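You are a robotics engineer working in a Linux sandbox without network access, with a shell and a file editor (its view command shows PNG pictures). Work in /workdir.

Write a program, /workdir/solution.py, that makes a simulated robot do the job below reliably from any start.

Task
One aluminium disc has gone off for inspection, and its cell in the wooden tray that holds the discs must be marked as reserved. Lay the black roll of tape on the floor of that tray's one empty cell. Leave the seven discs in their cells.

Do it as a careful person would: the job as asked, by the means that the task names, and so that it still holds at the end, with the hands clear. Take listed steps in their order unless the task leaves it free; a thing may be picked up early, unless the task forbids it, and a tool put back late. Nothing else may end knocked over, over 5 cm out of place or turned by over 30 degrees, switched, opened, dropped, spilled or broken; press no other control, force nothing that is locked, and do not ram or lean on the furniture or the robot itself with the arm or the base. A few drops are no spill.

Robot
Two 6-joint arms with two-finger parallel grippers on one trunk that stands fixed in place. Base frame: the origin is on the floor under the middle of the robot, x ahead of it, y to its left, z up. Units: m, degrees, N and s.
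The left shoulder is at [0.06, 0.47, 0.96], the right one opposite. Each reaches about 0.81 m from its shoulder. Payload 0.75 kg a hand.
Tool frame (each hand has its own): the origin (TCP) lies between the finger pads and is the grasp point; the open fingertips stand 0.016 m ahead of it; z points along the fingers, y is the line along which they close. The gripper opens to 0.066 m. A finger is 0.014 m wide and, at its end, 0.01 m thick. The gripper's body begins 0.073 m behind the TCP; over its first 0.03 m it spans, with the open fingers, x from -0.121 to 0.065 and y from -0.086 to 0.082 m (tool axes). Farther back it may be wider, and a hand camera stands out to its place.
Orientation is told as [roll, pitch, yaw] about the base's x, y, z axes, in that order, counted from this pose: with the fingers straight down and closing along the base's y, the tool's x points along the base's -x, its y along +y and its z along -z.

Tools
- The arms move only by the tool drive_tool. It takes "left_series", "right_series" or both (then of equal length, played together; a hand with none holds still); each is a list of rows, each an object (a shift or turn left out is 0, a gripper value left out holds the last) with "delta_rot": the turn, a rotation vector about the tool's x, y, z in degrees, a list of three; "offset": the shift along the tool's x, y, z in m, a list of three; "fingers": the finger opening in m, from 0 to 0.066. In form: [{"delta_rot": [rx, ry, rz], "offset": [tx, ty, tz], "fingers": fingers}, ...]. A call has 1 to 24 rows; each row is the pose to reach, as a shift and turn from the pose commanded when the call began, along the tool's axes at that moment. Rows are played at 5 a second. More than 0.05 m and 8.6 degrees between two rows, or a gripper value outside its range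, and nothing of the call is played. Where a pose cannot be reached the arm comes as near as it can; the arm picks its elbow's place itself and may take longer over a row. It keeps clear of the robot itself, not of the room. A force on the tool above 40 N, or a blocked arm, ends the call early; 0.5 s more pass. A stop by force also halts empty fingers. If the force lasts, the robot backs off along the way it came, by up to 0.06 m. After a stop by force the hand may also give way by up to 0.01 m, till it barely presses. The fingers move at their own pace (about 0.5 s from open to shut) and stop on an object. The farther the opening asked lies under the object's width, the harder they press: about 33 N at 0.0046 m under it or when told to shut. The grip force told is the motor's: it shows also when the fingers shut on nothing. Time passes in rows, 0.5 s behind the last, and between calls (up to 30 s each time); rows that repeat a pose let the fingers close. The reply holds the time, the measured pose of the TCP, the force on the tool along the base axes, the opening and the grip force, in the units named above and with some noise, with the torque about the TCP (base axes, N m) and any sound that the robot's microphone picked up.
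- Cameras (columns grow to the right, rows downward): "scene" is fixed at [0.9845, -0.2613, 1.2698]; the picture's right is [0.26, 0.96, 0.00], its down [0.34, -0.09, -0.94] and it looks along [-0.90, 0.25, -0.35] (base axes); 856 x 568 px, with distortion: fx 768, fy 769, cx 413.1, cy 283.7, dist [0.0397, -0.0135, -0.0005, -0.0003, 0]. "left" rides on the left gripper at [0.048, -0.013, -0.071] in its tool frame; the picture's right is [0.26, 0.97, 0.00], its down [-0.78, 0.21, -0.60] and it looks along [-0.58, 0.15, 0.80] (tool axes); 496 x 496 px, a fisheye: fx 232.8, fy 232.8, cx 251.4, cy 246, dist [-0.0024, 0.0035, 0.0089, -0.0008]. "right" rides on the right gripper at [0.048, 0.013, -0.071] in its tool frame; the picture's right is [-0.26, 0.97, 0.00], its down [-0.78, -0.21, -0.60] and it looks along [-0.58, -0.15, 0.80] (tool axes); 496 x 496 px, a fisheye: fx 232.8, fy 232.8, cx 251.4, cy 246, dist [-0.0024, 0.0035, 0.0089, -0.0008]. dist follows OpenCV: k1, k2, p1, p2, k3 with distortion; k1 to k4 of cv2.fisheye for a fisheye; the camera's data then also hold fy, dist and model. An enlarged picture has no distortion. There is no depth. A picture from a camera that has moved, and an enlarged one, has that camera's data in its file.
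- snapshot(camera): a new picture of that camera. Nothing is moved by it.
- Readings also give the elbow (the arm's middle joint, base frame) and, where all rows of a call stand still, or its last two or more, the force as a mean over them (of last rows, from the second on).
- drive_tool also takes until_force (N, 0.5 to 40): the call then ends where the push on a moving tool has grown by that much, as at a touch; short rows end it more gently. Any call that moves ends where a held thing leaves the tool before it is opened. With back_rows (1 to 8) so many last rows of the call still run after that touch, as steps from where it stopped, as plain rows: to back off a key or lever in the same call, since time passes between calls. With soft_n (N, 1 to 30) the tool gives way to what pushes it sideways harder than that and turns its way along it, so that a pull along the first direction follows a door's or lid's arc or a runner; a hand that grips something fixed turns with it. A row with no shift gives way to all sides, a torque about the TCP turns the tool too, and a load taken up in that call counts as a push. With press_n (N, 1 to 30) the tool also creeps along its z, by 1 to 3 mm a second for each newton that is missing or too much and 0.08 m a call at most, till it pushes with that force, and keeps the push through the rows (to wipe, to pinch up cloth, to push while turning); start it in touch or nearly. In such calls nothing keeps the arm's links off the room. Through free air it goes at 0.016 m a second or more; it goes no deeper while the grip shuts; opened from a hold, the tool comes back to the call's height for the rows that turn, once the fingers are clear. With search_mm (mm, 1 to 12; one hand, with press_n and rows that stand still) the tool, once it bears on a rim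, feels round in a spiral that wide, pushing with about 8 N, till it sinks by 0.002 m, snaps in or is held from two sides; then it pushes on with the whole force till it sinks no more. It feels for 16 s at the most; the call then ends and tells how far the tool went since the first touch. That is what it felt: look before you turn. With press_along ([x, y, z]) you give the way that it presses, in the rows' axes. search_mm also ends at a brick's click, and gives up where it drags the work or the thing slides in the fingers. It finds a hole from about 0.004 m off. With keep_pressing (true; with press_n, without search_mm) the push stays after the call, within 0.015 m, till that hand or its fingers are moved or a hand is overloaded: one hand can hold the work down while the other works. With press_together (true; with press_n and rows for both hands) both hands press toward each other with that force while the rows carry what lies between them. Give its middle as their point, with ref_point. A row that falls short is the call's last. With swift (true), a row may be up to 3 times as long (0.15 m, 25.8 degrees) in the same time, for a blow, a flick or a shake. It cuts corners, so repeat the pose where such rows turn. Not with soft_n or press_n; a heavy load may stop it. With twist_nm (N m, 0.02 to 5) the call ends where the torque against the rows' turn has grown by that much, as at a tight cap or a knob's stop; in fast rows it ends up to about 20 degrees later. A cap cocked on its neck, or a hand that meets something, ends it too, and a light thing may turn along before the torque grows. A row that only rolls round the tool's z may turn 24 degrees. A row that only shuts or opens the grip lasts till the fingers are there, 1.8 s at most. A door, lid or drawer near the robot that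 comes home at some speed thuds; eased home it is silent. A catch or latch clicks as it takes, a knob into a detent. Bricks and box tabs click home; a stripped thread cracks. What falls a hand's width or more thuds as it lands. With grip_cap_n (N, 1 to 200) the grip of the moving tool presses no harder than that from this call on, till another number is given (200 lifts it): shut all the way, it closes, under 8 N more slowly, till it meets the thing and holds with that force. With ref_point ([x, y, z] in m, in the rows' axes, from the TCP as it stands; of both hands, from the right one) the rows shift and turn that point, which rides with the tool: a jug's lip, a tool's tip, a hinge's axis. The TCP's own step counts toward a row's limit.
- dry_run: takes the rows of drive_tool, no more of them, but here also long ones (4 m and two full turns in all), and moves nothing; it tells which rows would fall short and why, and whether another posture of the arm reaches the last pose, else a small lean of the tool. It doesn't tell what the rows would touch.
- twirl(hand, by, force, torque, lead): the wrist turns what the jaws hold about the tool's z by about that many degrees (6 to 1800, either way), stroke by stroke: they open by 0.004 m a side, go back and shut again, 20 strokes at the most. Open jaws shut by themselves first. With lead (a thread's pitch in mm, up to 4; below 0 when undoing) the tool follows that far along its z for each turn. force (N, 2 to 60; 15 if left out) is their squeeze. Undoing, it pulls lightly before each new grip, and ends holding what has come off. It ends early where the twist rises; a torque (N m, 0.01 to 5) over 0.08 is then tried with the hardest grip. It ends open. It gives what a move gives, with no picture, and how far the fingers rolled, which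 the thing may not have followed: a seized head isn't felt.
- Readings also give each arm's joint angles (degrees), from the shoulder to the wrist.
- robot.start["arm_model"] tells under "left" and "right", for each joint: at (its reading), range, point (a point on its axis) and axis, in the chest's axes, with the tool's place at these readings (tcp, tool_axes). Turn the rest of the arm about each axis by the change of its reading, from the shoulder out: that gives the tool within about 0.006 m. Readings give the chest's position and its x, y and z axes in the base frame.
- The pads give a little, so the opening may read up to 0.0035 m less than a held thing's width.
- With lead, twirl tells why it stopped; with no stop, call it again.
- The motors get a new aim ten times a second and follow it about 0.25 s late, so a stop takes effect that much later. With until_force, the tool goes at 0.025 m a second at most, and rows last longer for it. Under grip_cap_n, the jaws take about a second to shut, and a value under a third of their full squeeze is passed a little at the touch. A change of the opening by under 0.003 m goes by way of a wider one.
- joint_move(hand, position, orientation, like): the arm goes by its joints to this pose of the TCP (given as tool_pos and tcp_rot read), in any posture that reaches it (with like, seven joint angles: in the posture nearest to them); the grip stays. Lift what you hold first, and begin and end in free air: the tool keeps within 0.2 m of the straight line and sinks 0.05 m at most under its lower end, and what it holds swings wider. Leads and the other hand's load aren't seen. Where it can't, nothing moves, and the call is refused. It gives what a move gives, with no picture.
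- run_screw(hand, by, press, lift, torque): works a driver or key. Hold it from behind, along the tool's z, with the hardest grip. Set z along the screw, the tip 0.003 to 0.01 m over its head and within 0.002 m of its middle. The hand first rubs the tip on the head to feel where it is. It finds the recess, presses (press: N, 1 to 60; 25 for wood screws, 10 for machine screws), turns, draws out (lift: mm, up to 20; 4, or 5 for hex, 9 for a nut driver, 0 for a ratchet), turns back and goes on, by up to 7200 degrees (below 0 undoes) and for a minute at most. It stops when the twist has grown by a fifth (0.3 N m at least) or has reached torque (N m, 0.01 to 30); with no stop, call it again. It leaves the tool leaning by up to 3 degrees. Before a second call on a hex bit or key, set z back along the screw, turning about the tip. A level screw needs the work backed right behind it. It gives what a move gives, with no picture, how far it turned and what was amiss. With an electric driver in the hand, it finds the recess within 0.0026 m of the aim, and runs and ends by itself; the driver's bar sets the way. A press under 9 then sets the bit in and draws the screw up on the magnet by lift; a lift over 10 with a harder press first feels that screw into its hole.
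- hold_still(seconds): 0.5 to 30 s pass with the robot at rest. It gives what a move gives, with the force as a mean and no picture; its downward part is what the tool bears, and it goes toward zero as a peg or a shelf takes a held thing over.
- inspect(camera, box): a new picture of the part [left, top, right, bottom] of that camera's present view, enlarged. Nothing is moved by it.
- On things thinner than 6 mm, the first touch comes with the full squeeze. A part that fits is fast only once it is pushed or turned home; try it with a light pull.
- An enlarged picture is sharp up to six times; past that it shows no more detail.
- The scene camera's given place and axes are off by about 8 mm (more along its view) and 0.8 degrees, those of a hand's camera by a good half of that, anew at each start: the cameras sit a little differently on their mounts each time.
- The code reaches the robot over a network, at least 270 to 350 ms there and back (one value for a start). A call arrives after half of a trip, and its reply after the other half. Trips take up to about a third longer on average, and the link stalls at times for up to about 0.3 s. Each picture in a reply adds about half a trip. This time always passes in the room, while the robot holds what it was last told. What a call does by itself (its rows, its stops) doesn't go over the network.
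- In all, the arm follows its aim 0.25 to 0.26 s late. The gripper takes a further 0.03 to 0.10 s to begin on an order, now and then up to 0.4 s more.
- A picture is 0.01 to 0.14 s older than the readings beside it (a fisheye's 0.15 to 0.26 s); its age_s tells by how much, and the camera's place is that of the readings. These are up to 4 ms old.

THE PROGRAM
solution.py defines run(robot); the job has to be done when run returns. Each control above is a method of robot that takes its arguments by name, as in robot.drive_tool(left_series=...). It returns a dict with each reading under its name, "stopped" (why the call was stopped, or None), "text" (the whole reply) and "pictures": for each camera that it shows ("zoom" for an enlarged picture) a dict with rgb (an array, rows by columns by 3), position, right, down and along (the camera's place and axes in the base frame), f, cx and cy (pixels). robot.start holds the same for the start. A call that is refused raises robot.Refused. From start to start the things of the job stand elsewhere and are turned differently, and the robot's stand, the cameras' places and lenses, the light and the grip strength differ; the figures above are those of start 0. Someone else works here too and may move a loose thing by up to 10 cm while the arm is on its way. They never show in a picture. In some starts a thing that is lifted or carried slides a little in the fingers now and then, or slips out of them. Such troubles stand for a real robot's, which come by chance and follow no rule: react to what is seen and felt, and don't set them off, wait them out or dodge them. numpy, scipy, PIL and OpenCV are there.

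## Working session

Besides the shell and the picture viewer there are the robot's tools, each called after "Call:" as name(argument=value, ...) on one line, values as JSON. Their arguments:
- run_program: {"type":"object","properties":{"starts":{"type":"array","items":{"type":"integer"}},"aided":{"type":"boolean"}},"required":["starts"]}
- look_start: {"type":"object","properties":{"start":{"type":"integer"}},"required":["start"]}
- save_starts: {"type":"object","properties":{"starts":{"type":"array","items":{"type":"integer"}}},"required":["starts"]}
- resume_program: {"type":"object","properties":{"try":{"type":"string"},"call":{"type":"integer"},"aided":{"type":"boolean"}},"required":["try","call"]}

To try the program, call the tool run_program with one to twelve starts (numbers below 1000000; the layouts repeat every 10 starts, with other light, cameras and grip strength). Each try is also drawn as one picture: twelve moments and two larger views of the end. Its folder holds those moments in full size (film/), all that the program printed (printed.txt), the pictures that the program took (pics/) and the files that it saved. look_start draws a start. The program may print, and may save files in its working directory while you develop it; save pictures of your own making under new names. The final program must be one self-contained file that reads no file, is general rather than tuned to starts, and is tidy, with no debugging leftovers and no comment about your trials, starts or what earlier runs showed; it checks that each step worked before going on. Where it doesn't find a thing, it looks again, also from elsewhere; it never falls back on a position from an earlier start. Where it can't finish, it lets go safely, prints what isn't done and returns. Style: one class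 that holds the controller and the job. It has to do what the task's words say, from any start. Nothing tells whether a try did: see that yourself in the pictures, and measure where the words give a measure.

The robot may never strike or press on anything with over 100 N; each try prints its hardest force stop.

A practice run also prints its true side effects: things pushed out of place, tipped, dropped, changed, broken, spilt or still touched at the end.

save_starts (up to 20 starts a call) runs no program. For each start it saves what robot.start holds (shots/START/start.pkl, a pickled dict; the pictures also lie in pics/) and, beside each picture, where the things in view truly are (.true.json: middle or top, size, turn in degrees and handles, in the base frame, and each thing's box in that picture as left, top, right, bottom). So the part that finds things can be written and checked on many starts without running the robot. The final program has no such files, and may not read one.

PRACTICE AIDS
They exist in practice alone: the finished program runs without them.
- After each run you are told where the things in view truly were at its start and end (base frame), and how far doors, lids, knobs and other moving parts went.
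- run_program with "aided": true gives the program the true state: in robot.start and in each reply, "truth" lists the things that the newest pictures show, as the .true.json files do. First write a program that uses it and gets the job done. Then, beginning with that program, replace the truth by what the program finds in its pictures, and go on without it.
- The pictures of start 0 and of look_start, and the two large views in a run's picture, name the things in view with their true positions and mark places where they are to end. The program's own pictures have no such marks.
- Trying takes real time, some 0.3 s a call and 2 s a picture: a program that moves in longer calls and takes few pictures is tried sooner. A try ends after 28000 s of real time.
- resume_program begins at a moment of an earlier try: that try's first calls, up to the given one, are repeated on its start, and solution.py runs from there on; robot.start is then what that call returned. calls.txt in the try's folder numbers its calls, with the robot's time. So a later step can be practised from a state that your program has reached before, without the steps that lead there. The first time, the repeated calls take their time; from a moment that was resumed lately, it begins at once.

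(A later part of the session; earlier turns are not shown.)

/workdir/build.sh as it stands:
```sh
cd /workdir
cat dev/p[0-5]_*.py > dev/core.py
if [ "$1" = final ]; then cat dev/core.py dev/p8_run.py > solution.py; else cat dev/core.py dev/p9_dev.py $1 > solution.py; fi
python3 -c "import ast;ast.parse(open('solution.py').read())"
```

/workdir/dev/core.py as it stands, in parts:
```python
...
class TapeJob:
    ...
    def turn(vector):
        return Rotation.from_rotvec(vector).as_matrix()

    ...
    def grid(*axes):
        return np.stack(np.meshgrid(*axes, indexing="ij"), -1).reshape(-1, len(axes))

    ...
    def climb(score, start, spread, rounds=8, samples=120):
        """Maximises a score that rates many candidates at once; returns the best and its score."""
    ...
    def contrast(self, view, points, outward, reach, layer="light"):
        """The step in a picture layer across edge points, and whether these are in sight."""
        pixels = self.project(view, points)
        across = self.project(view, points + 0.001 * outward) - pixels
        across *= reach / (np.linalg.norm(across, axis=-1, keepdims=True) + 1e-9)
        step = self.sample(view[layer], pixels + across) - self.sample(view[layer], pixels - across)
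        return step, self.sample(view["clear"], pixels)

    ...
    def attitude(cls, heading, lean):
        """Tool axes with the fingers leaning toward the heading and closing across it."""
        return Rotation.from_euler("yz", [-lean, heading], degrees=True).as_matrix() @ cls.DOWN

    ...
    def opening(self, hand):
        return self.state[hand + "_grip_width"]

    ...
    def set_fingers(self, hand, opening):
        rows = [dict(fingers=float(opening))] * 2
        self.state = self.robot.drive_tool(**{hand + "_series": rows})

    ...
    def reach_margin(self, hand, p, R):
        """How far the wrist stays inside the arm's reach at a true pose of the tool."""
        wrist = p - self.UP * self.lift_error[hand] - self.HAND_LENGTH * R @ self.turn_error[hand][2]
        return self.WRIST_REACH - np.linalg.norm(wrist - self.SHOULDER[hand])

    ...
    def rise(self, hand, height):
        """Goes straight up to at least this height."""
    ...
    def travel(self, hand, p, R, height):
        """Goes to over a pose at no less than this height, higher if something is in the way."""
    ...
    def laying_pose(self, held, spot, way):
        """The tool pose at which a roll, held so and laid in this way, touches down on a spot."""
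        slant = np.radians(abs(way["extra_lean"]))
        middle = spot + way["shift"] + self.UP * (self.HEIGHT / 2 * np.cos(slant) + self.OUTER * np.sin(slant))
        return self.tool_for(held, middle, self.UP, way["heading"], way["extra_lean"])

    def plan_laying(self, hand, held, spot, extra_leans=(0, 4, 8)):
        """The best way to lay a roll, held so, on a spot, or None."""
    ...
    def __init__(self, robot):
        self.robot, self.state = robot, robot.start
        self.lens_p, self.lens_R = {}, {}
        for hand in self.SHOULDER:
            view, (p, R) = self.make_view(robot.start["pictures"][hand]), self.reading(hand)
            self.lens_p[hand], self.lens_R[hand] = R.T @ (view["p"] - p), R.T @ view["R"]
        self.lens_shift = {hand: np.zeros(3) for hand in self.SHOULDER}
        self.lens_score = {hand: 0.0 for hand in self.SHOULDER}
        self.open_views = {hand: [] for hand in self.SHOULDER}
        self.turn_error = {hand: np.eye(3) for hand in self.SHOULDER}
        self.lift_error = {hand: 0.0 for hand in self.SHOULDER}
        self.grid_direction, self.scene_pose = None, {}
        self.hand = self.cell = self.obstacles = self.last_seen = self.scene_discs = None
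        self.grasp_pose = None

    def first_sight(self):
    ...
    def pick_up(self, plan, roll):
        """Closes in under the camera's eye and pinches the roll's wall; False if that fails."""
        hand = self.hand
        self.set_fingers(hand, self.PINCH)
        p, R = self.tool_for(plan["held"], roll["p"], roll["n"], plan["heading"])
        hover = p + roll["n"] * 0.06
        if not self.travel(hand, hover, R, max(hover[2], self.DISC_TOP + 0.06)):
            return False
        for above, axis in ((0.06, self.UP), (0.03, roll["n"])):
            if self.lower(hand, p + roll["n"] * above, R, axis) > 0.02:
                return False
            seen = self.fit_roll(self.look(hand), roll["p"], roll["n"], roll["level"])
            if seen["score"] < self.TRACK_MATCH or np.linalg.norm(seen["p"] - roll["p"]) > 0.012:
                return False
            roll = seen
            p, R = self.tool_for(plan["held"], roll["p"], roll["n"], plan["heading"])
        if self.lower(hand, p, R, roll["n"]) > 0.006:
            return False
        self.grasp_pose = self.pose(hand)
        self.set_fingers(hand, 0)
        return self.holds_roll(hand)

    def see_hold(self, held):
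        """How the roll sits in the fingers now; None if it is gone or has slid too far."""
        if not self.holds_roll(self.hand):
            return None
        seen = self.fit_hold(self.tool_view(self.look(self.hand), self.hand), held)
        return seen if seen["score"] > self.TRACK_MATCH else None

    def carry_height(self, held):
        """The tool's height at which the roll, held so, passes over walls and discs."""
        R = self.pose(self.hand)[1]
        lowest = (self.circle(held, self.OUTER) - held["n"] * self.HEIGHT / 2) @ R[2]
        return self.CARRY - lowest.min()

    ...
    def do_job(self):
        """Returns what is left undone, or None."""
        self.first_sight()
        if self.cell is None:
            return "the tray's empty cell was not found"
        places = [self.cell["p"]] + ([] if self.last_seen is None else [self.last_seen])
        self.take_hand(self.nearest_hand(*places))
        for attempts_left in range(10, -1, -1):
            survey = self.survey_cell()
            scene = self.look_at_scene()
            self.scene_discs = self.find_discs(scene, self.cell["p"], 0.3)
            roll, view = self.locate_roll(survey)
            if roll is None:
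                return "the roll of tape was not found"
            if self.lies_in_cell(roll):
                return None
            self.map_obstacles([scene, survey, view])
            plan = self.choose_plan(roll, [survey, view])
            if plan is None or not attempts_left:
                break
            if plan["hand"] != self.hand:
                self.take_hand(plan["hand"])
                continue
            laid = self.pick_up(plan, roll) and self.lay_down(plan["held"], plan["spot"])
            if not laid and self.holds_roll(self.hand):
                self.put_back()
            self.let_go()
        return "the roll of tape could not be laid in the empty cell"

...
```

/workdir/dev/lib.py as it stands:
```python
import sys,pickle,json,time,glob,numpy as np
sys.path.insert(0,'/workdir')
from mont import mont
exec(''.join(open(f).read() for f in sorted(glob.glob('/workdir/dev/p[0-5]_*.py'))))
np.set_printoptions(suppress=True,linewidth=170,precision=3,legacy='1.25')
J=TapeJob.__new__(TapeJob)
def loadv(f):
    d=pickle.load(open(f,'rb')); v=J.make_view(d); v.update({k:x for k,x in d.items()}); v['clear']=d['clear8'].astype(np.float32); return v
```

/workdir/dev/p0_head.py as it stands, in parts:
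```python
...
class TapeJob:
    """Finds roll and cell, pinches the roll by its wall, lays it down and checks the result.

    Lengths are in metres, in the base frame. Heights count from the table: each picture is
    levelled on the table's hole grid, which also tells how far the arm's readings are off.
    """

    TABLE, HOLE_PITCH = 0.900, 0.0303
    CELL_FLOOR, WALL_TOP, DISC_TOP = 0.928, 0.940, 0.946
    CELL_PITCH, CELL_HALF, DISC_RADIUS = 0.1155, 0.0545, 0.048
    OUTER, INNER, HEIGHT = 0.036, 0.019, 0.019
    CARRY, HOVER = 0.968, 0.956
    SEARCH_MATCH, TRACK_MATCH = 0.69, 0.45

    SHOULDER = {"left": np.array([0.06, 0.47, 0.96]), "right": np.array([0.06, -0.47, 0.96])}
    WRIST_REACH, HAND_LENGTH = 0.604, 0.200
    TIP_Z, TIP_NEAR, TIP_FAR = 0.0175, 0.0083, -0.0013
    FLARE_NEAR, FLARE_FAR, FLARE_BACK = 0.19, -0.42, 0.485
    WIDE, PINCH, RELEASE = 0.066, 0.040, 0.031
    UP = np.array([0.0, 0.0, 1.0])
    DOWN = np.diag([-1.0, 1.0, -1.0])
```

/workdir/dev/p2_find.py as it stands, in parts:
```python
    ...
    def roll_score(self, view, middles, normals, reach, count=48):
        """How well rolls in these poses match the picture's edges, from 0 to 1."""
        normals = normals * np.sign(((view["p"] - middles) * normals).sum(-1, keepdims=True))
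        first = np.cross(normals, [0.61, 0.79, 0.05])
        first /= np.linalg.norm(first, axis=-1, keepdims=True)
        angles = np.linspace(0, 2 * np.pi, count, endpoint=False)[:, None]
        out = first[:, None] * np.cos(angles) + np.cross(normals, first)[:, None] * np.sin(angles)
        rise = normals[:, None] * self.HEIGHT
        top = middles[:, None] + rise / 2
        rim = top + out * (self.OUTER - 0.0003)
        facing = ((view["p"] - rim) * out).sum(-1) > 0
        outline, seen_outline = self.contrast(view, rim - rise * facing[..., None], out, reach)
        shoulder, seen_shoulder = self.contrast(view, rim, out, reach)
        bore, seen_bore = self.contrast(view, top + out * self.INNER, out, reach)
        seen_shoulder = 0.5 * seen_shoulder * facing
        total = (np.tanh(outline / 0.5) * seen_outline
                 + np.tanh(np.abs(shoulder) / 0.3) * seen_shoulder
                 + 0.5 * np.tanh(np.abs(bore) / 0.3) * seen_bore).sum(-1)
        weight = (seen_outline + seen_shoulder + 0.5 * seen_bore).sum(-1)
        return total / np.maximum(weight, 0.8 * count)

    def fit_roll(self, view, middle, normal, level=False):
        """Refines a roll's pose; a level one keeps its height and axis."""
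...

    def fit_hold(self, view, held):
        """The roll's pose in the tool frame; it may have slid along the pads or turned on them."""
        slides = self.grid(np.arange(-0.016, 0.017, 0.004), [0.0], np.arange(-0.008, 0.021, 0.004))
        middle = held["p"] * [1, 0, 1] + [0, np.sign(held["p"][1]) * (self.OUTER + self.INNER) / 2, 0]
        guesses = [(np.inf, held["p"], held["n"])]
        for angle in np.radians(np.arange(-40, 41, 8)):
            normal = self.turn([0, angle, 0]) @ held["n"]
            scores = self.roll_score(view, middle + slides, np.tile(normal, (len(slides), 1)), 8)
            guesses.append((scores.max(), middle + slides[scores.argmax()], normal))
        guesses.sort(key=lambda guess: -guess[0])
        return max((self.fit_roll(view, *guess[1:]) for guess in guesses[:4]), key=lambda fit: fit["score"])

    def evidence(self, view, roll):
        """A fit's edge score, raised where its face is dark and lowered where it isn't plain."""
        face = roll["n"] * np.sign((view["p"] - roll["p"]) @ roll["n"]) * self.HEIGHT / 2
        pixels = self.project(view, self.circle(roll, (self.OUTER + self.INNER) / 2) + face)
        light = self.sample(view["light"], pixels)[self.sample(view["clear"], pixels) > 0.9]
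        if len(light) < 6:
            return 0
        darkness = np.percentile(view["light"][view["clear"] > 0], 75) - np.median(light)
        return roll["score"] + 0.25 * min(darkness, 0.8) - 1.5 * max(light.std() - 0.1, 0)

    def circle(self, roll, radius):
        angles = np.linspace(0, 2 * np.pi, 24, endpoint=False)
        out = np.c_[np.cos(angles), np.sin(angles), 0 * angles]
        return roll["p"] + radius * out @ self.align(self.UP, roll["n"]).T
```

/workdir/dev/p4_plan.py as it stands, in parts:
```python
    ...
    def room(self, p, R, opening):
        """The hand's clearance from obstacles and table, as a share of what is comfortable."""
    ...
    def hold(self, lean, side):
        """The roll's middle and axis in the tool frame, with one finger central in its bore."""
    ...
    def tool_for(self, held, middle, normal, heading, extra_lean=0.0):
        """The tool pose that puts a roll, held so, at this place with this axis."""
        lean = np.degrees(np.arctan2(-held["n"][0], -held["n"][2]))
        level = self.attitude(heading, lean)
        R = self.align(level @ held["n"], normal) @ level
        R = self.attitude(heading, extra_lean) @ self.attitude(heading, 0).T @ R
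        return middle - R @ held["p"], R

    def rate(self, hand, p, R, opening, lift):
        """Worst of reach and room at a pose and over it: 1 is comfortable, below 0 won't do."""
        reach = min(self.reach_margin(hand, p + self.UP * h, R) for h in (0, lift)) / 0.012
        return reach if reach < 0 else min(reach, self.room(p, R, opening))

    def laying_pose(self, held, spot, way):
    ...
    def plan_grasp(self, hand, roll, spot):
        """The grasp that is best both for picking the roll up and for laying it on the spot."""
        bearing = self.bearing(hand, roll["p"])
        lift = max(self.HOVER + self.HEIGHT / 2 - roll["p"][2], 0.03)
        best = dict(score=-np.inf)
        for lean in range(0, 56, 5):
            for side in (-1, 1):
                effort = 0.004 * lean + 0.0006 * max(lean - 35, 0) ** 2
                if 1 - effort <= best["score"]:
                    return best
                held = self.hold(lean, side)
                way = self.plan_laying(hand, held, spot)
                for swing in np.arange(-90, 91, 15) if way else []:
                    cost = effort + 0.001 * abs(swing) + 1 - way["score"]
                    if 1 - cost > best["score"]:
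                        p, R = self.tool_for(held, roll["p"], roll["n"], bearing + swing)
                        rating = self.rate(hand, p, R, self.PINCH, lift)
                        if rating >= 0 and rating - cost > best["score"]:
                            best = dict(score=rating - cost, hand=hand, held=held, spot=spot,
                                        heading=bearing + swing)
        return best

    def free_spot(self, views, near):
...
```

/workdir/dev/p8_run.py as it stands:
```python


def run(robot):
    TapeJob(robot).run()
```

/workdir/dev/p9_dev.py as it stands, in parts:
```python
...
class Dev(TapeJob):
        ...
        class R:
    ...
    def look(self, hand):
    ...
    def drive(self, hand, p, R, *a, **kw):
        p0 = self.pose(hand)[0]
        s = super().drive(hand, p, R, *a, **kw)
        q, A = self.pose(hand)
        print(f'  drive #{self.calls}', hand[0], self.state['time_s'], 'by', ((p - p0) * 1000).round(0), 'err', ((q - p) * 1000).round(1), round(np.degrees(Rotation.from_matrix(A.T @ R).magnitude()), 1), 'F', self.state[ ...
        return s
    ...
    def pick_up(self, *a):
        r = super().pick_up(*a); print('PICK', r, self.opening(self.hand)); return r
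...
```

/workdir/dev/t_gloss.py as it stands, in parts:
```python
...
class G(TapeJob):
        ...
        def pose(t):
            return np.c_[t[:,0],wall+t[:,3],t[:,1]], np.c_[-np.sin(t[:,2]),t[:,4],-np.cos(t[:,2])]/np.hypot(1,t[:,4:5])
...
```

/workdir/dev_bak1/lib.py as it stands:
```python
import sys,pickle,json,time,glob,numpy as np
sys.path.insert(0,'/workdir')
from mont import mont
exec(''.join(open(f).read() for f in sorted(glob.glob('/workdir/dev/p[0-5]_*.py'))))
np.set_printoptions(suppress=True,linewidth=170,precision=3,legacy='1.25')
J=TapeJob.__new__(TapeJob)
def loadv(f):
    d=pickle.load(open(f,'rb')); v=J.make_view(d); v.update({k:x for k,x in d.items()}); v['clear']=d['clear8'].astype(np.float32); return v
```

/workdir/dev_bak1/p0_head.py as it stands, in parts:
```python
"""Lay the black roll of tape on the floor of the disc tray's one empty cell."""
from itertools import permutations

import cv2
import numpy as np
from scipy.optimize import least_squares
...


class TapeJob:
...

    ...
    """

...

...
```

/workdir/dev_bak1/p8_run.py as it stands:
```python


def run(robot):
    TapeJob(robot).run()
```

```bash
cd /workdir && python3 - <<'EOF'
s=open('dev/p2_find.py').read()
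s=s.replace('''        shoulder, seen_shoulder = self.contrast(view, rim, out, reach)
''','''        if view.get("glossy"):
            outline = np.where(facing, outline, np.abs(outline))
        shoulder, seen_shoulder = self.contrast(view, rim, out, reach)
''')
s=s.replace('''        """How well rolls in these poses match the picture's edges, from 0 to 1."""
''','''        """How well rolls in these poses match the picture's edges, from 0 to 1.

        In a view marked as glossy, the roll's upper face may outshine what lies behind it.
        """
''')
a=s.index('    def fit_hold'); b=s.index('    def evidence')
s=s[:a]+'''    def fit_hold(self, view, held):
        """The roll's pose in the tool frame; it may have slid along the pads or turned on them."""
        view = dict(view, glossy=True)
        wall = np.sign(held["p"][1]) * 0.026

        def axes(tries):
            lean, skew = tries[:, 3], tries[:, 4]
            return np.c_[-np.sin(lean), skew, -np.cos(lean)] / np.hypot(1, skew)[:, None]

        def score(tries, reach):
            strain = ((tries[:, 1] - wall) / 0.01) ** 2 + (tries[:, 4] / 0.3) ** 2
            return self.roll_score(view, tries[:, :3], axes(tries), reach) - strain

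        before = np.array([held["p"][0], wall, held["p"][2], self.lean_of(held), 0])
        slides = before + self.grid(np.arange(-0.016, 0.017, 0.004), [0], np.arange(-0.008, 0.021, 0.004),
                                    np.radians(np.arange(-40, 41, 8)), [0])
        fits = []
        for best in [before, *slides[np.argsort(-score(slides, 8))[:4]]]:
            for reach, spread, rounds in ((4, 0.0025, 4), (1.5, 0.001, 6)):
                best, value = self.climb(lambda tries: score(tries, reach), best,
                                         spread * np.array([1, 0.4, 1, 30, 15]), rounds, 100)
            fits.append(dict(p=best[:3], n=axes(best[None])[0], score=value))
        return max(fits, key=lambda fit: fit["score"])

    @staticmethod
    def lean_of(held):
        """The angle by which the fingers lean when a roll, held so, is level."""
        return np.arctan2(-held["n"][0], -held["n"][2])

'''+s[b:]
open('dev/p2_find.py','w').write(s)
s=open('dev/p4_plan.py').read()
s=s.replace('''        lean = np.degrees(np.arctan2(-held["n"][0], -held["n"][2]))
        level = self.attitude(heading, lean)
''','''        level = self.attitude(heading, np.degrees(self.lean_of(held)))
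''')
open('dev/p4_plan.py','w').write(s)
EOF
cat > dev/t_track.py <<'EOF'
from lib import *
from multiprocessing import Pool
def one(f):
    v=loadv(f)
    if 'lens' not in v or not .036<v['opening']<.044: return
    t=v['truth']['insulating tape roll']; c=np.array(t['centre']); p,R=v['tool']
    lean=np.degrees(np.arccos(-R[2,2])); out=[f[5:-4],'lean',round(lean),'d',round(np.linalg.norm(p-c)*1000)]
    if np.linalg.norm((p-c)[:2])>.045: return
    for g in (False,True):
        w=dict(v,glossy=g)
        c0=c.copy(); c0[2]=.9095 if c[2]<.92 else c[2]
        r=max((J.fit_roll(w,c0+d,J.UP,True) for d in ([0,0,0],[.004,0,0],[0,-.005,0],[0,.005,0])),key=lambda r:r['score'])
        rs=[J.fit_roll(w,r['p']+[.003*np.cos(a),.003*np.sin(a),0],J.UP,True) for a in (0,2,4)]
        fs=[J.fit_roll(w,r['p']+[d*np.cos(a),d*np.sin(a),0],J.UP,True) for a in np.arange(0,6.28,.79) for d in (.025,.05)]
        out+=['|',round(min(x['score'] for x in rs),2),round(max(np.linalg.norm(x['p']-r['p']) for x in rs)*1000,1),'false',round(max([x['score'] for x in fs if np.linalg.norm(x['p']-r['p'])>.012]),2)]
    return ' '.join(map(str,out))
with Pool(2) as P:
    for o in P.imap(one,sys.argv[1:]):
        if o: print(o,flush=True)
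EOF
time OMP_NUM_THREADS=1 python3 dev/t_track.py runs/010_*/v*.pkl runs/009_*/v*.pkl runs/008_start1[4679]/v*.pkl
```

```text
010_start20/v05 lean 14 d 78 | 0.74 0.1 false 0.26 | 0.76 0.1 false 0.31
010_start20/v06 lean 13 d 51 | 0.75 0.0 false 0.26 | 0.78 0.0 false 0.29
010_start21/v02 lean 30 d 81 | 0.75 0.1 false 0.27 | 0.75 0.1 false 0.29
010_start21/v03 lean 31 d 54 | 0.7 0.1 false 0.29 | 0.77 0.1 false 0.33
010_start24/v02 lean 41 d 83 | 0.71 0.1 false 0.26 | 0.77 0.1 false 0.28
010_start24/v08 lean 51 d 80 | 0.62 0.0 false 0.29 | 0.68 0.1 false 0.3
010_start24/v09 lean 51 d 50 | 0.54 0.0 false 0.27 | 0.71 0.1 false 0.3
010_start24/v13 lean 50 d 79 | 0.66 0.0 false 0.27 | 0.71 0.1 false 0.29
010_start24/v14 lean 50 d 51 | 0.6 0.2 false 0.25 | 0.7 0.1 false 0.26
010_start26/v02 lean 25 d 83 | 0.73 0.1 false 0.25 | 0.78 0.1 false 0.26
010_start26/v03 lean 25 d 51 | 0.74 0.0 false 0.23 | 0.81 0.0 false 0.26
010_start27/v02 lean 13 d 78 | 0.73 0.0 false 0.24 | 0.77 0.1 false 0.25
010_start27/v06 lean 30 d 77 | 0.79 0.1 false 0.22 | 0.81 0.0 false 0.27
010_start27/v07 lean 30 d 46 | 0.81 0.0 false 0.24 | 0.81 0.1 false 0.26
010_start29/v02 lean 12 d 79 | 0.74 0.0 false 0.28 | 0.79 0.1 false 0.28
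010_start29/v03 lean 12 d 52 | 0.79 0.0 false 0.24 | 0.82 0.0 false 0.27
010_start29/v07 lean 2 d 78 | 0.74 0.1 false 0.26 | 0.76 0.1 false 0.27
010_start29/v08 lean 2 d 51 | 0.67 0.1 false 0.25 | 0.77 0.1 false 0.29
009_start11/v02 lean 30 d 79 | 0.78 0.0 false 0.27 | 0.81 0.1 false 0.27
009_start11/v03 lean 30 d 63 | 0.65 0.0 false 0.25 | 0.71 0.0 false 0.26
009_start11/v07 lean 37 d 81 | 0.78 0.1 false 0.27 | 0.8 0.0 false 0.29
009_start11/v08 lean 37 d 53 | 0.77 0.0 false 0.24 | 0.79 0.1 false 0.31
009_start12/v02 lean 1 d 77 | 0.68 0.2 false 0.28 | 0.73 0.0 false 0.28
009_start12/v03 lean 2 d 50 | 0.65 0.1 false 0.26 | 0.73 0.1 false 0.28
009_start13/v02 lean 8 d 78 | 0.72 0.0 false 0.25 | 0.74 0.0 false 0.3
009_start13/v03 lean 8 d 49 | 0.69 0.1 false 0.25 | 0.74 0.1 false 0.24
009_start14/v02 lean 41 d 82 | 0.73 0.1 false 0.27 | 0.79 0.0 false 0.29
009_start14/v03 lean 41 d 53 | 0.71 0.0 false 0.25 | 0.75 0.1 false 0.29
009_start15/v02 lean 45 d 83 | 0.65 0.0 false 0.28 | 0.73 0.0 false 0.29
009_start15/v07 lean 52 d 81 | 0.82 0.0 false 0.3 | 0.83 0.1 false 0.33
009_start15/v08 lean 52 d 49 | 0.78 0.0 false 0.29 | 0.79 0.0 false 0.3
009_start18/v02 lean 9 d 76 | 0.74 0.1 false 0.25 | 0.76 0.1 false 0.28
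009_start18/v03 lean 10 d 59 | 0.8 0.1 false 0.25 | 0.8 0.1 false 0.3
009_start18/v07 lean 9 d 80 | 0.78 0.0 false 0.27 | 0.78 0.0 false 0.28
009_start18/v08 lean 10 d 54 | 0.77 0.1 false 0.25 | 0.8 0.0 false 0.29
008_start14/v02 lean 42 d 82 | 0.74 0.0 false 0.27 | 0.8 0.0 false 0.29
008_start14/v03 lean 40 d 50 | 0.68 0.0 false 0.24 | 0.75 0.1 false 0.3
008_start14/v07 lean 47 d 86 | 0.74 0.1 false 0.28 | 0.79 0.1 false 0.31
008_start14/v08 lean 45 d 51 | 0.67 0.0 false 0.25 | 0.76 0.0 false 0.27
008_start14/v11 lean 52 d 81 | 0.61 0.5 false 0.25 | 0.74 0.0 false 0.31
008_start14/v12 lean 50 d 45 | 0.62 0.1 false 0.27 | 0.73 0.1 false 0.29
008_start16/v02 lean 23 d 89 | 0.24 4.5 false 0.78 | 0.21 13.4 false 0.82
008_start16/v06 lean 25 d 86 | 0.69 0.1 false 0.26 | 0.77 0.1 false 0.28
008_start16/v07 lean 25 d 49 | 0.74 0.1 false 0.23 | 0.8 0.0 false 0.26
008_start17/v02 lean 15 d 79 | 0.69 0.1 false 0.26 | 0.77 0.1 false 0.26
008_start17/v03 lean 15 d 46 | 0.77 0.0 false 0.26 | 0.78 0.1 false 0.32
008_start17/v06 lean 15 d 78 | 0.76 0.1 false 0.24 | 0.8 0.1 false 0.27
008_start17/v07 lean 15 d 41 | 0.73 0.1 false 0.24 | 0.81 0.1 false 0.3
008_start17/v12 lean 15 d 78 | 0.72 0.1 false 0.26 | 0.78 0.0 false 0.28
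008_start17/v13 lean 15 d 45 | 0.81 0.1 false 0.28 | 0.81 0.1 false 0.31
008_start17/v18 lean 15 d 80 | 0.78 0.1 false 0.26 | 0.78 0.1 false 0.28
008_start17/v19 lean 15 d 45 | 0.81 0.0 false 0.27 | 0.81 0.1 false 0.29
008_start19/v02 lean 0 d 79 | 0.69 0.1 false 0.25 | 0.71 0.1 false 0.25
008_start19/v03 lean 0 d 46 | 0.75 0.1 false 0.23 | 0.75 0.1 false 0.28
008_start19/v08 lean 15 d 77 | 0.75 0.1 false 0.21 | 0.75 0.0 false 0.28
008_start19/v09 lean 1 d 46 | 0.78 0.1 false 0.24 | 0.78 0.1 false 0.29
real	1m28.365s
user	2m49.278s
sys	0m3.031s
```

```bash
cd /workdir && python3 - <<'EOF'
s=open('dev/p0_head.py').read()
s=s.replace('SEARCH_MATCH, TRACK_MATCH = 0.69, 0.45','SEARCH_MATCH, TRACK_MATCH = 0.69, 0.48')
open('dev/p0_head.py','w').write(s)
s=open('dev/p5_job.py').read()
s=s.replace('''            seen = self.fit_roll(self.look(hand), roll["p"], roll["n"], roll["level"])
''','''            view = dict(self.look(hand), glossy=True)
            seen = self.fit_roll(view, roll["p"], roll["n"], roll["level"])
''')
s=s.replace('''        self.grasp_pose = None
''','''        self.grasp_pose, self.grasps_tried = None, []
''')
s=s.replace('''            laid = self.pick_up(''','''            self.grasps_tried.append(plan["kind"])
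            laid = self.pick_up(''')
open('dev/p5_job.py','w').write(s)
s=open('dev/p4_plan.py').read()
s=s.replace('''        reach = min(self.reach_margin(hand, p + self.UP * h, R) for h in (0, lift)) / 0.012
        return reach if reach < 0 else min(reach, self.room(p, R, opening))
''','''        margin = min(self.reach_margin(hand, p + self.UP * h, R) for h in (0, lift))
        reach = min(margin / 0.012, 0.85 + 0.15 * margin / 0.04)
        return reach if reach < 0 else min(reach, self.room(p, R, opening))
''')
s=s.replace('''                held = self.hold(lean, side)
''','''                kind, held = (hand, side, lean // 15), self.hold(lean, side)
                effort += 0.08 * max(self.grasps_tried.count(kind) - 1, 0)
''')
s=s.replace('''                                        heading=bearing + swing)
        return best
''','''                                        heading=bearing + swing, kind=kind)
        return best
''')
open('dev/p4_plan.py','w').write(s)
s=open('dev/p9_dev.py').read()
s=s.replace("""'w', self.opening(hand), s or '')""","""'w', self.opening(hand), 'mg', round(self.reach_margin(hand, q, A) * 1000), s or '')""")
open('dev/p9_dev.py','w').write(s)
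EOF
grep -n "HOLD\|LAY\|LOOK" runs/010_start29/log.txt | cut -c1-200; grep -n -A3 "PICK True" runs/010_start29/log.txt | cut -c1-200; ls dev; cat dev/x_*.py | head -80
```

```text
6:LOOK v00 #4 left True tool [0.505 0.269 1.104] E [-0.8  0.3  2.4] dz -0.4 lens [ 5.   1.7 -4.5] 0.62 TAPE [0.327, 0.239, 0.909] 0
10:LOOK v01 #7 left True tool [0.377 0.233 1.031] E [-1.   0.3  2.5] dz -0.7 lens [ 4.9  1.6 -4.3] 0.8 TAPE [0.327, 0.239, 0.909] 0
25:LOOK v02 #19 left True tool [0.31  0.217 0.983] E [-0.9  0.2  2.8] dz -0.9 lens [ 4.9  1.6 -4.3] 0.8 TAPE [0.327, 0.239, 0.909] 0
34:LOOK v03 #26 left True tool [0.309 0.217 0.952] E [-0.8  0.2  2.9] dz -0.7 lens [ 4.9  1.6 -4.3] 0.8 TAPE [0.327, 0.239, 0.909] 0
44:HOLD None 0.0001
45:LAY False 0.0001
50:LOOK v04 #40 left True tool [0.501 0.255 1.119] E [-0.8  0.2  2.3] dz -0.7 lens [ 4.9  1.6 -4.3] 0.8 TAPE [0.344, 0.246, 0.909] 0
53:LOOK v05 #42 left True tool [0.503 0.262 1.094] E [-1.   0.2  2.6] dz -0.8 lens [ 4.9  1.6 -4.3] 0.8 TAPE [0.344, 0.246, 0.909] 0
57:LOOK v06 #45 left True tool [0.371 0.214 1.031] E [-1.   0.2  2.5] dz -0.9 lens [ 4.9  1.6 -4.3] 0.8 TAPE [0.344, 0.246, 0.909] 0
72:LOOK v07 #57 left True tool [0.327 0.222 0.982] E [-1.   0.2  2.6] dz -0.5 lens [ 4.9  1.6 -4.3] 0.8 TAPE [0.344, 0.246, 0.909] 0
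81:LOOK v08 #64 left True tool [0.328 0.222 0.952] E [-0.9  0.2  2.7] dz -0.6 lens [ 4.9  1.6 -4.3] 0.8 TAPE [0.344, 0.246, 0.909] 0
93:LOOK v09 #74 left True tool [0.329 0.221 0.992] E [-1.   0.2  2.6] dz -0.9 lens [ 4.9  1.6 -4.3] 0.8 TAPE [0.346, 0.243, 0.983] 0
94:HOLD [ 1.1 25.8  8.5] was [ 1.8 24.5 12. ] lean 1.8 side 1.4 sc 0.82 err [-1.2 -0.9  0.1] tilt 1.2
110:LOOK v10 #88 left True tool [0.464 0.23  0.973] E [-0.7  0.6  2.7] dz -0.4 lens [ 4.9  1.6 -4.3] 0.8 TAPE [0.482, 0.251, 0.965] 1
111:HOLD [ 0.9 25.7  9.2] was [ 1.1 25.8  8.5] lean 0.9 side -0.9 sc 0.8 err [-0.6 -0.4 -0.3] tilt 2.0
120:LAY True 0.0166
126:LOOK v11 #103 left True tool [0.497 0.255 1.121] E [-0.5 -0.1  2.2] dz -2.0 lens [ 4.9  1.6 -4.3] 0.8 TAPE [0.483, 0.25, 0.937] 0
130:LOOK v12 #106 left True tool [0.514 0.249 1.076] E [-0.5  0.1  2.4] dz -1.2 lens [ 4.9  1.6 -4.3] 0.8 TAPE [0.483, 0.25, 0.937] 0
42:PICK True 0.0177
43-  drive #33 l 55.0 by [ 0.  0. 69.] err [ -0.5   0.8 -15.3] 2.0 F [-1.0, 1.0, -1.7] w 0.0001 stopped in row 10 (left hand): the held thing left the tool; the commanded pose is now the measured one
44-HOLD None 0.0001
45-LAY False 0.0001
--
90:PICK True 0.0167
91-  drive #72 l 115.2 by [ 0.  0. 72.] err [ -2.3   1.1 -16.2] 2.2 F [2.5, -0.4, -9.6] w 0.0167 
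92-  drive #73 l 116.8 by [ 2. -1. 16.] err [ 0.9 -1.2  1. ] 0.1 F [4.5, -4.7, -3.8] w 0.0167 
93-LOOK v09 #74 left True tool [0.329 0.221 0.992] E [-1.   0.2  2.6] dz -0.9 lens [ 4.9  1.6 -4.3] 0.8 TAPE [0.346, 0.243, 0.983] 0
core.py
lib.py
p0_head.py
p1_cam.py
p2_find.py
p3_hand.py
p4_plan.py
p5_job.py
p8_run.py
p9_dev.py
show.py
t_gloss.py
t_hand.py
t_hold.py
t_hold2.py
t_scene.py
t_track.py
v_scene.py
x_drop.py
x_lift.py

def run(robot):
    J = Dev(robot); self = J
    scene = self.make_view(robot.start["pictures"]["scene"])
    self.cell = self.find_cell(scene, [0.55, 0], 0.7)
    holes = self.fit_hole_grid(scene, self.cell["p"]); self.grid_direction = holes["direction"]
    hand = 'right'; self.park('left')
    p, R = self.reading(hand)
    for D in (.56,.58,.59,.595,.6,.605,.61):
        T = self.attitude(0, 45); w = self.SHOULDER[hand] + D * np.array([np.cos(.3), 0, np.sin(.3)]); q = w + .2 * T[:, 2]
        print(D, robot.dry_run(right_series=[dict(offset=list(R.T @ (q - p)), delta_rot=list(Rotation.from_matrix(R.T @ T).as_rotvec(degrees=True)))])['text'][:130])
    v1 = self.view_from(hand, self.cell["p"], 0.24)
    self.cell = self.find_cell(v1, self.cell["p"], 0.4)
    self.map_obstacles([scene, v1])
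    A = self.turn([0, 0, np.radians(45)])
    for k, off in enumerate(([0, .035, 0], [-.045, 0.02, 0], [0.0, .075, 0], [-.07, .01, 0], [-.095, 0, 0])):
        self.set_fingers(hand, self.WIDE)
        self.view_from(hand, self.true('tape'), 0.22)
        t = self.truth['insulating tape roll']; print('TRUTH', t)
        self.view_from(hand, self.true('tape'), 0.16, 25); self.look_at_scene()
        v = self.view_from(hand, self.true('tape'), 0.2)
        base = self.true('tape')
        def score(X, reach):
            n = np.c_[X[:, 3:], np.ones(len(X))]; n /= np.linalg.norm(n, axis=1, keepdims=True)
            return self.roll_score(v, X[:, :3], n, reach)
        fits = []
        for tx, ty in self.grid([-.6, 0, .6], [-.6, 0, .6]):
            x, _ = self.climb(lambda X: score(X, 3.5), np.r_[base, tx, ty], [.003, .003, .003, .2, .2], 5)
            fits.append(self.climb(lambda X: score(X, 1.5), x, [.001, .001, .002, .06, .06], 8))
        x, s = max(fits, key=lambda f: f[1]); n = np.r_[x[3:], 1]; n /= np.linalg.norm(n)
        print('FIT', (x[:3] - base) * 1000, np.degrees(np.arccos(n[2])), n, s)
        roll = dict(p=x[:3], n=n)
        plan = self.plan_grasp(hand, roll, self.cell['p']); print({k: v for k, v in plan.items() if k != 'held'})
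        if plan['score'] < -.3: return
        held = plan['held']; self.set_fingers(hand, self.PINCH)
        p, R = self.tool_for(held, roll["p"], roll["n"], plan["heading"])
        self.travel(hand, p + n * .06, R, .005); self.go(hand, p + n * .03, R); self.look(hand); self.go(hand, p + n * .015, R); self.go(hand, p, R, .003, pace=.006)
        self.set_fingers(hand, 0); self.look(hand); self.rise(hand, .99); self.look(hand)
        if self.opening(hand) < .01: print('MISSED'); continue
        q, R = self.tool_for(held, self.cell['p'] + A @ off + [0, 0, .05], self.UP, plan['heading'] if k == 0 else 45)
        self.go(hand, q, R, .004); self.look(hand); self.set_fingers(hand, .035); self.rise(hand, 1.03)
    self.set_fingers(hand, self.WIDE)
    self.view_from(hand, self.true('tape'), 0.22); print('TRUTH', self.truth['insulating tape roll'])

def run(robot):
    s = robot.start
    R = Rotation.from_euler("xyz", s["right_tcp_rot"], degrees=True).as_matrix() @ TapeJob.DOWN
    def show(tag):
        r = robot.snapshot(camera="right")
        t = [t for t in r["truth"] if "tape" in t.get("name", "")]
        print(tag, s["time_s"], s["right_tool_pos"], s["right_grip_width"], s["right_finger_force"], t and (t[0]["centre"], t[0]["tilt"], t[0]["yaw"]), s.get("stopped"))
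    show("start")
    s = robot.hold_still(seconds=6); show("held")
    for k in range(9):
        s = robot.drive_tool(right_series=[dict(offset=(R.T @ [0, 0, .012]).tolist())] * 2); show(k)
    s = robot.hold_still(seconds=10); show("held")
```

```bash
cd /workdir && cat > dev/x_drop2.py <<'EOF'

class Drop(Dev):
    dropped = False
    def lay_down(self, held, spot):
        if self.dropped: return super().lay_down(held, spot)
        self.dropped = True
        hand = self.hand
        origin = self.pose(hand)[0]
        self.rise(hand, max(self.carry_height(held), self.pose(hand)[0][2] + 0.02))
        held = self.see_hold(held)
        if not held: self.dropped = False; return False
        way = self.plan_laying(hand, held, spot)
        rng = np.random.default_rng(int(abs(self.robot.start['left_tool_pos'][0]) * 1e4 + abs(self.robot.start['right_tool_pos'][1]) * 1e6))
        d = rng.uniform(0.025, 0.085)
        u = (origin - spot) * [1, 1, 0]; u /= np.linalg.norm(u); u = self.turn([0, 0, rng.uniform(-1.6, 1.6)]) @ u
        p, R = self.laying_pose(held, spot + d * u, way)
        print('DROP', d, u)
        self.travel(hand, p, R, max(p[2] + self.CARRY - spot[2], self.carry_height(held)))
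        self.set_fingers(hand, 0.034); self.robot.hold_still(seconds=1.5); self.set_fingers(hand, 0.0)
        return False

def run(robot):
    import io, contextlib
    with open('log.txt', 'w', buffering=1) as f, contextlib.redirect_stdout(f):
        Drop(robot).run()
    L = open('log.txt').read().splitlines()
    print(' | '.join(l[:45] for l in L if l.split()[0] in ('PLAN', 'PICK', 'LAY', 'PUTBACK', 'Done:', 'Not', 'DROP')))
EOF
sed -i 's/self.robot.hold_still(seconds=1.5); self.set_fingers(hand, 0.0)/self.robot.hold_still(seconds=1.5)/' dev/x_drop2.py; sh build.sh dev/x_drop2.py
```

```text
(no output)
```

Call:
run_program(starts=[22,23,28,30,36,39], aided=true)

```text
start 22: the program ran to its end; ended at 262 s after 158 calls; force stops 0; side effects: none; picture: runs/011_start22/film.png
truly, at the start (base frame, m): insulating tape roll middle [0.355, -0.003, 0.909], turned -44.0 degrees; disc tray cell 1 top [0.475, -0.134, 0.928], turned -45.0 degrees; aluminium disc middle [0.559, -0.218, 0.937], turned -45.0 degrees; aluminium disc middle [0.556, -0.053, 0.937], turned -5.0 degrees; plywood disc middle [0.515, 0.12, 0.912], turned -45.0 degrees; aluminium disc middle [0.64, -0.136, 0.937], turned -5.0 degrees; disc tray middle [0.639, -0.054, 0.92], turned -45.0 degrees; aluminium disc middle [0.638, 0.028, 0.937], turned 35.0 degrees; plywood box middle [0.625, 0.222, 0.975], turned -45.0 degrees; aluminium disc middle [0.721, -0.055, 0.937], turned 35.0 degrees
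truly, at the end (base frame, m): insulating tape roll middle [0.477, -0.138, 0.937], turned -53.0 degrees; disc tray cell 1 top [0.475, -0.134, 0.928], turned -45.0 degrees; aluminium disc middle [0.559, -0.218, 0.937], turned -45.0 degrees; plywood box middle [0.625, 0.222, 0.975], turned -45.0 degrees
PLAN ('right', 'sc', 0.93, 'lean', 10.0, 'sid | PICK True 0.0178 | DROP 0.08130554624248598 [-0.978 -0.206  0.   | PLAN ('right', 'sc', 0.55, 'lean', -0.0, 'sid | PICK False 0.0399 | PLAN ('right', 'sc', 0.63, 'lean', 5.0, 'side | PICK True 0.0179 | LAY True 0.0176 | Done: the roll lies in the empty cell.

start 23: the program ran to its end; ended at 224 s after 139 calls; force stops 0; side effects: none; picture: runs/011_start23/film.png
truly, at the start (base frame, m): insulating tape roll middle [0.383, -0.001, 0.909], turned -102.0 degrees; disc tray cell 1 top [0.516, -0.093, 0.928], turned -45.0 degrees; plywood disc middle [0.556, 0.161, 0.912], turned -45.0 degrees; aluminium disc middle [0.598, -0.012, 0.937], turned -5.0 degrees; aluminium disc middle [0.6, -0.177, 0.937], turned -45.0 degrees; aluminium disc middle [0.679, 0.069, 0.937], turned 35.0 degrees; disc tray middle [0.68, -0.013, 0.92], turned -45.0 degrees
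truly, at the end (base frame, m): insulating tape roll middle [0.516, -0.097, 0.937], turned -66.0 degrees; disc tray cell 1 top [0.516, -0.093, 0.928], turned -45.0 degrees
PLAN ('right', 'sc', 0.89, 'lean', 15.0, 'sid | PICK False 0.0402 | PLAN ('right', 'sc', 0.79, 'lean', 35.0, 'sid | PICK True 0.0188 | DROP 0.06643417031246543 [0.582 0.813 0.   ] | PLAN ('right', 'sc', 0.76, 'lean', 15.0, 'sid | PICK True 0.0176 | LAY True 0.0176 | Done: the roll lies in the empty cell.

start 28: the program ran to its end; ended at 222 s after 131 calls; force stops 0; side effects: none; picture: runs/011_start28/film.png
truly, at the start (base frame, m): insulating tape roll middle [0.269, -0.055, 0.909], turned 54.0 degrees; disc tray cell 1 top [0.518, -0.092, 0.928], turned -45.0 degrees; plywood disc middle [0.558, 0.162, 0.912], turned -45.0 degrees; aluminium disc middle [0.599, -0.01, 0.937], turned -5.0 degrees; aluminium disc middle [0.601, -0.175, 0.937], turned -45.0 degrees; aluminium disc middle [0.68, 0.071, 0.937], turned 35.0 degrees; plywood box middle [0.667, 0.265, 0.975], turned -45.0 degrees; disc tray middle [0.682, -0.011, 0.92], turned -45.0 degrees
truly, at the end (base frame, m): insulating tape roll middle [0.518, -0.093, 0.937], turned 33.0 degrees; disc tray cell 1 top [0.517, -0.091, 0.928], turned -45.0 degrees; aluminium disc middle [0.601, -0.175, 0.937], turned -45.0 degrees
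PLAN ('right', 'sc', 0.89, 'lean', 20.0, 'sid | PICK False 0.0402 | PLAN ('right', 'sc', 0.89, 'lean', 20.0, 'sid | PICK True 0.0183 | DROP 0.05158149991849124 [-0.923 -0.384  0.   | PLAN ('right', 'sc', 0.85, 'lean', 25.0, 'sid | PICK True 0.0183 | LAY True 0.0182 | Done: the roll lies in the empty cell.

start 30: the program ran to its end; ended at 231 s after 140 calls; force stops 0; side effects: none; picture: runs/011_start30/film.png
truly, at the start (base frame, m): insulating tape roll middle [0.355, -0.042, 0.909], turned 111.0 degrees; disc tray cell 1 top [0.471, -0.139, 0.928], turned -45.0 degrees; aluminium disc middle [0.554, -0.222, 0.937], turned -45.0 degrees; plywood disc middle [0.511, 0.115, 0.912], turned -45.0 degrees; aluminium disc middle [0.552, -0.057, 0.937], turned -5.0 degrees; aluminium disc middle [0.636, -0.141, 0.937], turned -5.0 degrees; aluminium disc middle [0.634, 0.024, 0.937], turned 35.0 degrees; plywood box middle [0.621, 0.218, 0.975], turned -45.0 degrees; disc tray middle [0.635, -0.058, 0.92], turned -45.0 degrees
truly, at the end (base frame, m): insulating tape roll middle [0.472, -0.139, 0.937], turned 111.0 degrees; disc tray cell 1 top [0.471, -0.139, 0.928], turned -45.0 degrees; aluminium disc middle [0.554, -0.222, 0.937], turned -45.0 degrees; plywood box middle [0.621, 0.218, 0.975], turned -45.0 degrees
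PLAN ('right', 'sc', 0.86, 'lean', 5.0, 'side | PICK False 0.0401 | PLAN ('right', 'sc', 0.6, 'lean', 5.0, 'side' | PICK True 0.0177 | DROP 0.054018096325118364 [-0.896  0.445  0.  | PLAN ('right', 'sc', 0.91, 'lean', 15.0, 'sid | PICK True 0.0178 | LAY True 0.0178 | Done: the roll lies in the empty cell.

start 36: the program ran to its end; ended at 197 s after 124 calls; force stops 0; side effects: none; picture: runs/011_start36/film.png
truly, at the start (base frame, m): insulating tape roll middle [0.477, -0.218, 0.909], turned 128.0 degrees; disc tray cell 1 top [0.566, -0.114, 0.928], turned -45.0 degrees; plywood disc middle [0.607, 0.14, 0.912], turned -45.0 degrees; aluminium disc middle [0.648, -0.033, 0.937], turned -5.0 degrees; aluminium disc middle [0.65, -0.197, 0.937], turned -45.0 degrees
truly, at the end (base frame, m): insulating tape roll middle [0.567, -0.119, 0.937], turned -129.0 degrees; disc tray cell 1 top [0.566, -0.114, 0.928], turned -45.0 degrees
PLAN ('right', 'sc', 0.86, 'lean', 30.0, 'sid | PICK True 0.019 | DROP 0.0640325341751575 [-0.936 -0.352  0.    | PLAN ('right', 'sc', 0.43, 'lean', 30.0, 'sid | PICK True 0.0182 | LAY True 0.0181 | Done: the roll lies in the empty cell.

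start 39: the program ran to its end; ended at 262 s after 156 calls; force stops 0; side effects: none; picture: runs/011_start39/film.png
truly, at the start (base frame, m): insulating tape roll middle [0.327, 0.239, 0.909], turned -58.0 degrees; disc tray cell 1 top [0.481, 0.253, 0.928], turned 0.0 degrees; plywood box middle [0.335, 0.611, 0.975], turned 0.0 degrees; plywood disc middle [0.33, 0.461, 0.912], turned 0.0 degrees; aluminium disc middle [0.481, 0.483, 0.937], turned 80.0 degrees; aluminium disc middle [0.481, 0.598, 0.937], turned 120.0 degrees; aluminium disc middle [0.481, 0.368, 0.937], turned 40.0 degrees; disc tray middle [0.54, 0.426, 0.92], turned 0.0 degrees; aluminium disc middle [0.599, 0.483, 0.937], turned 80.0 degrees; aluminium disc middle [0.599, 0.598, 0.937], turned 120.0 degrees; aluminium disc middle [0.599, 0.368, 0.937], turned 40.0 degrees; aluminium disc middle [0.599, 0.253, 0.937], turned 0.0 degrees
truly, at the end (base frame, m): insulating tape roll middle [0.483, 0.255, 0.937], turned 4.0 degrees; disc tray cell 1 top [0.481, 0.253, 0.928], turned 0.0 degrees; plywood disc middle [0.33, 0.461, 0.912], turned 0.0 degrees; aluminium disc middle [0.481, 0.368, 0.937], turned 40.0 degrees; plywood box middle [0.335, 0.611, 0.975], turned 0.0 degrees; aluminium disc middle [0.481, 0.483, 0.937], turned 80.0 degrees; disc tray middle [0.54, 0.426, 0.92], turned 0.0 degrees; aluminium disc middle [0.481, 0.598, 0.937], turned 120.0 degrees; aluminium disc middle [0.599, 0.368, 0.937], turned 40.0 degrees; aluminium disc middle [0.599, 0.253, 0.937], turned 0.0 degrees; aluminium disc middle [0.599, 0.483, 0.937], turned 80.0 degrees
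PLAN ('left', 'sc', 0.98, 'lean', -0.0, 'side | PICK False 0.0402 | PLAN ('left', 'sc', 0.98, 'lean', -0.0, 'side | PICK True 0.0177 | DROP 0.02815661123617841 [-0.999  0.036  0.   | PLAN ('left', 'sc', 0.92, 'lean', -0.0, 'side | PICK True 0.0177 | LAY True 0.0176 | Done: the roll lies in the empty cell.
```

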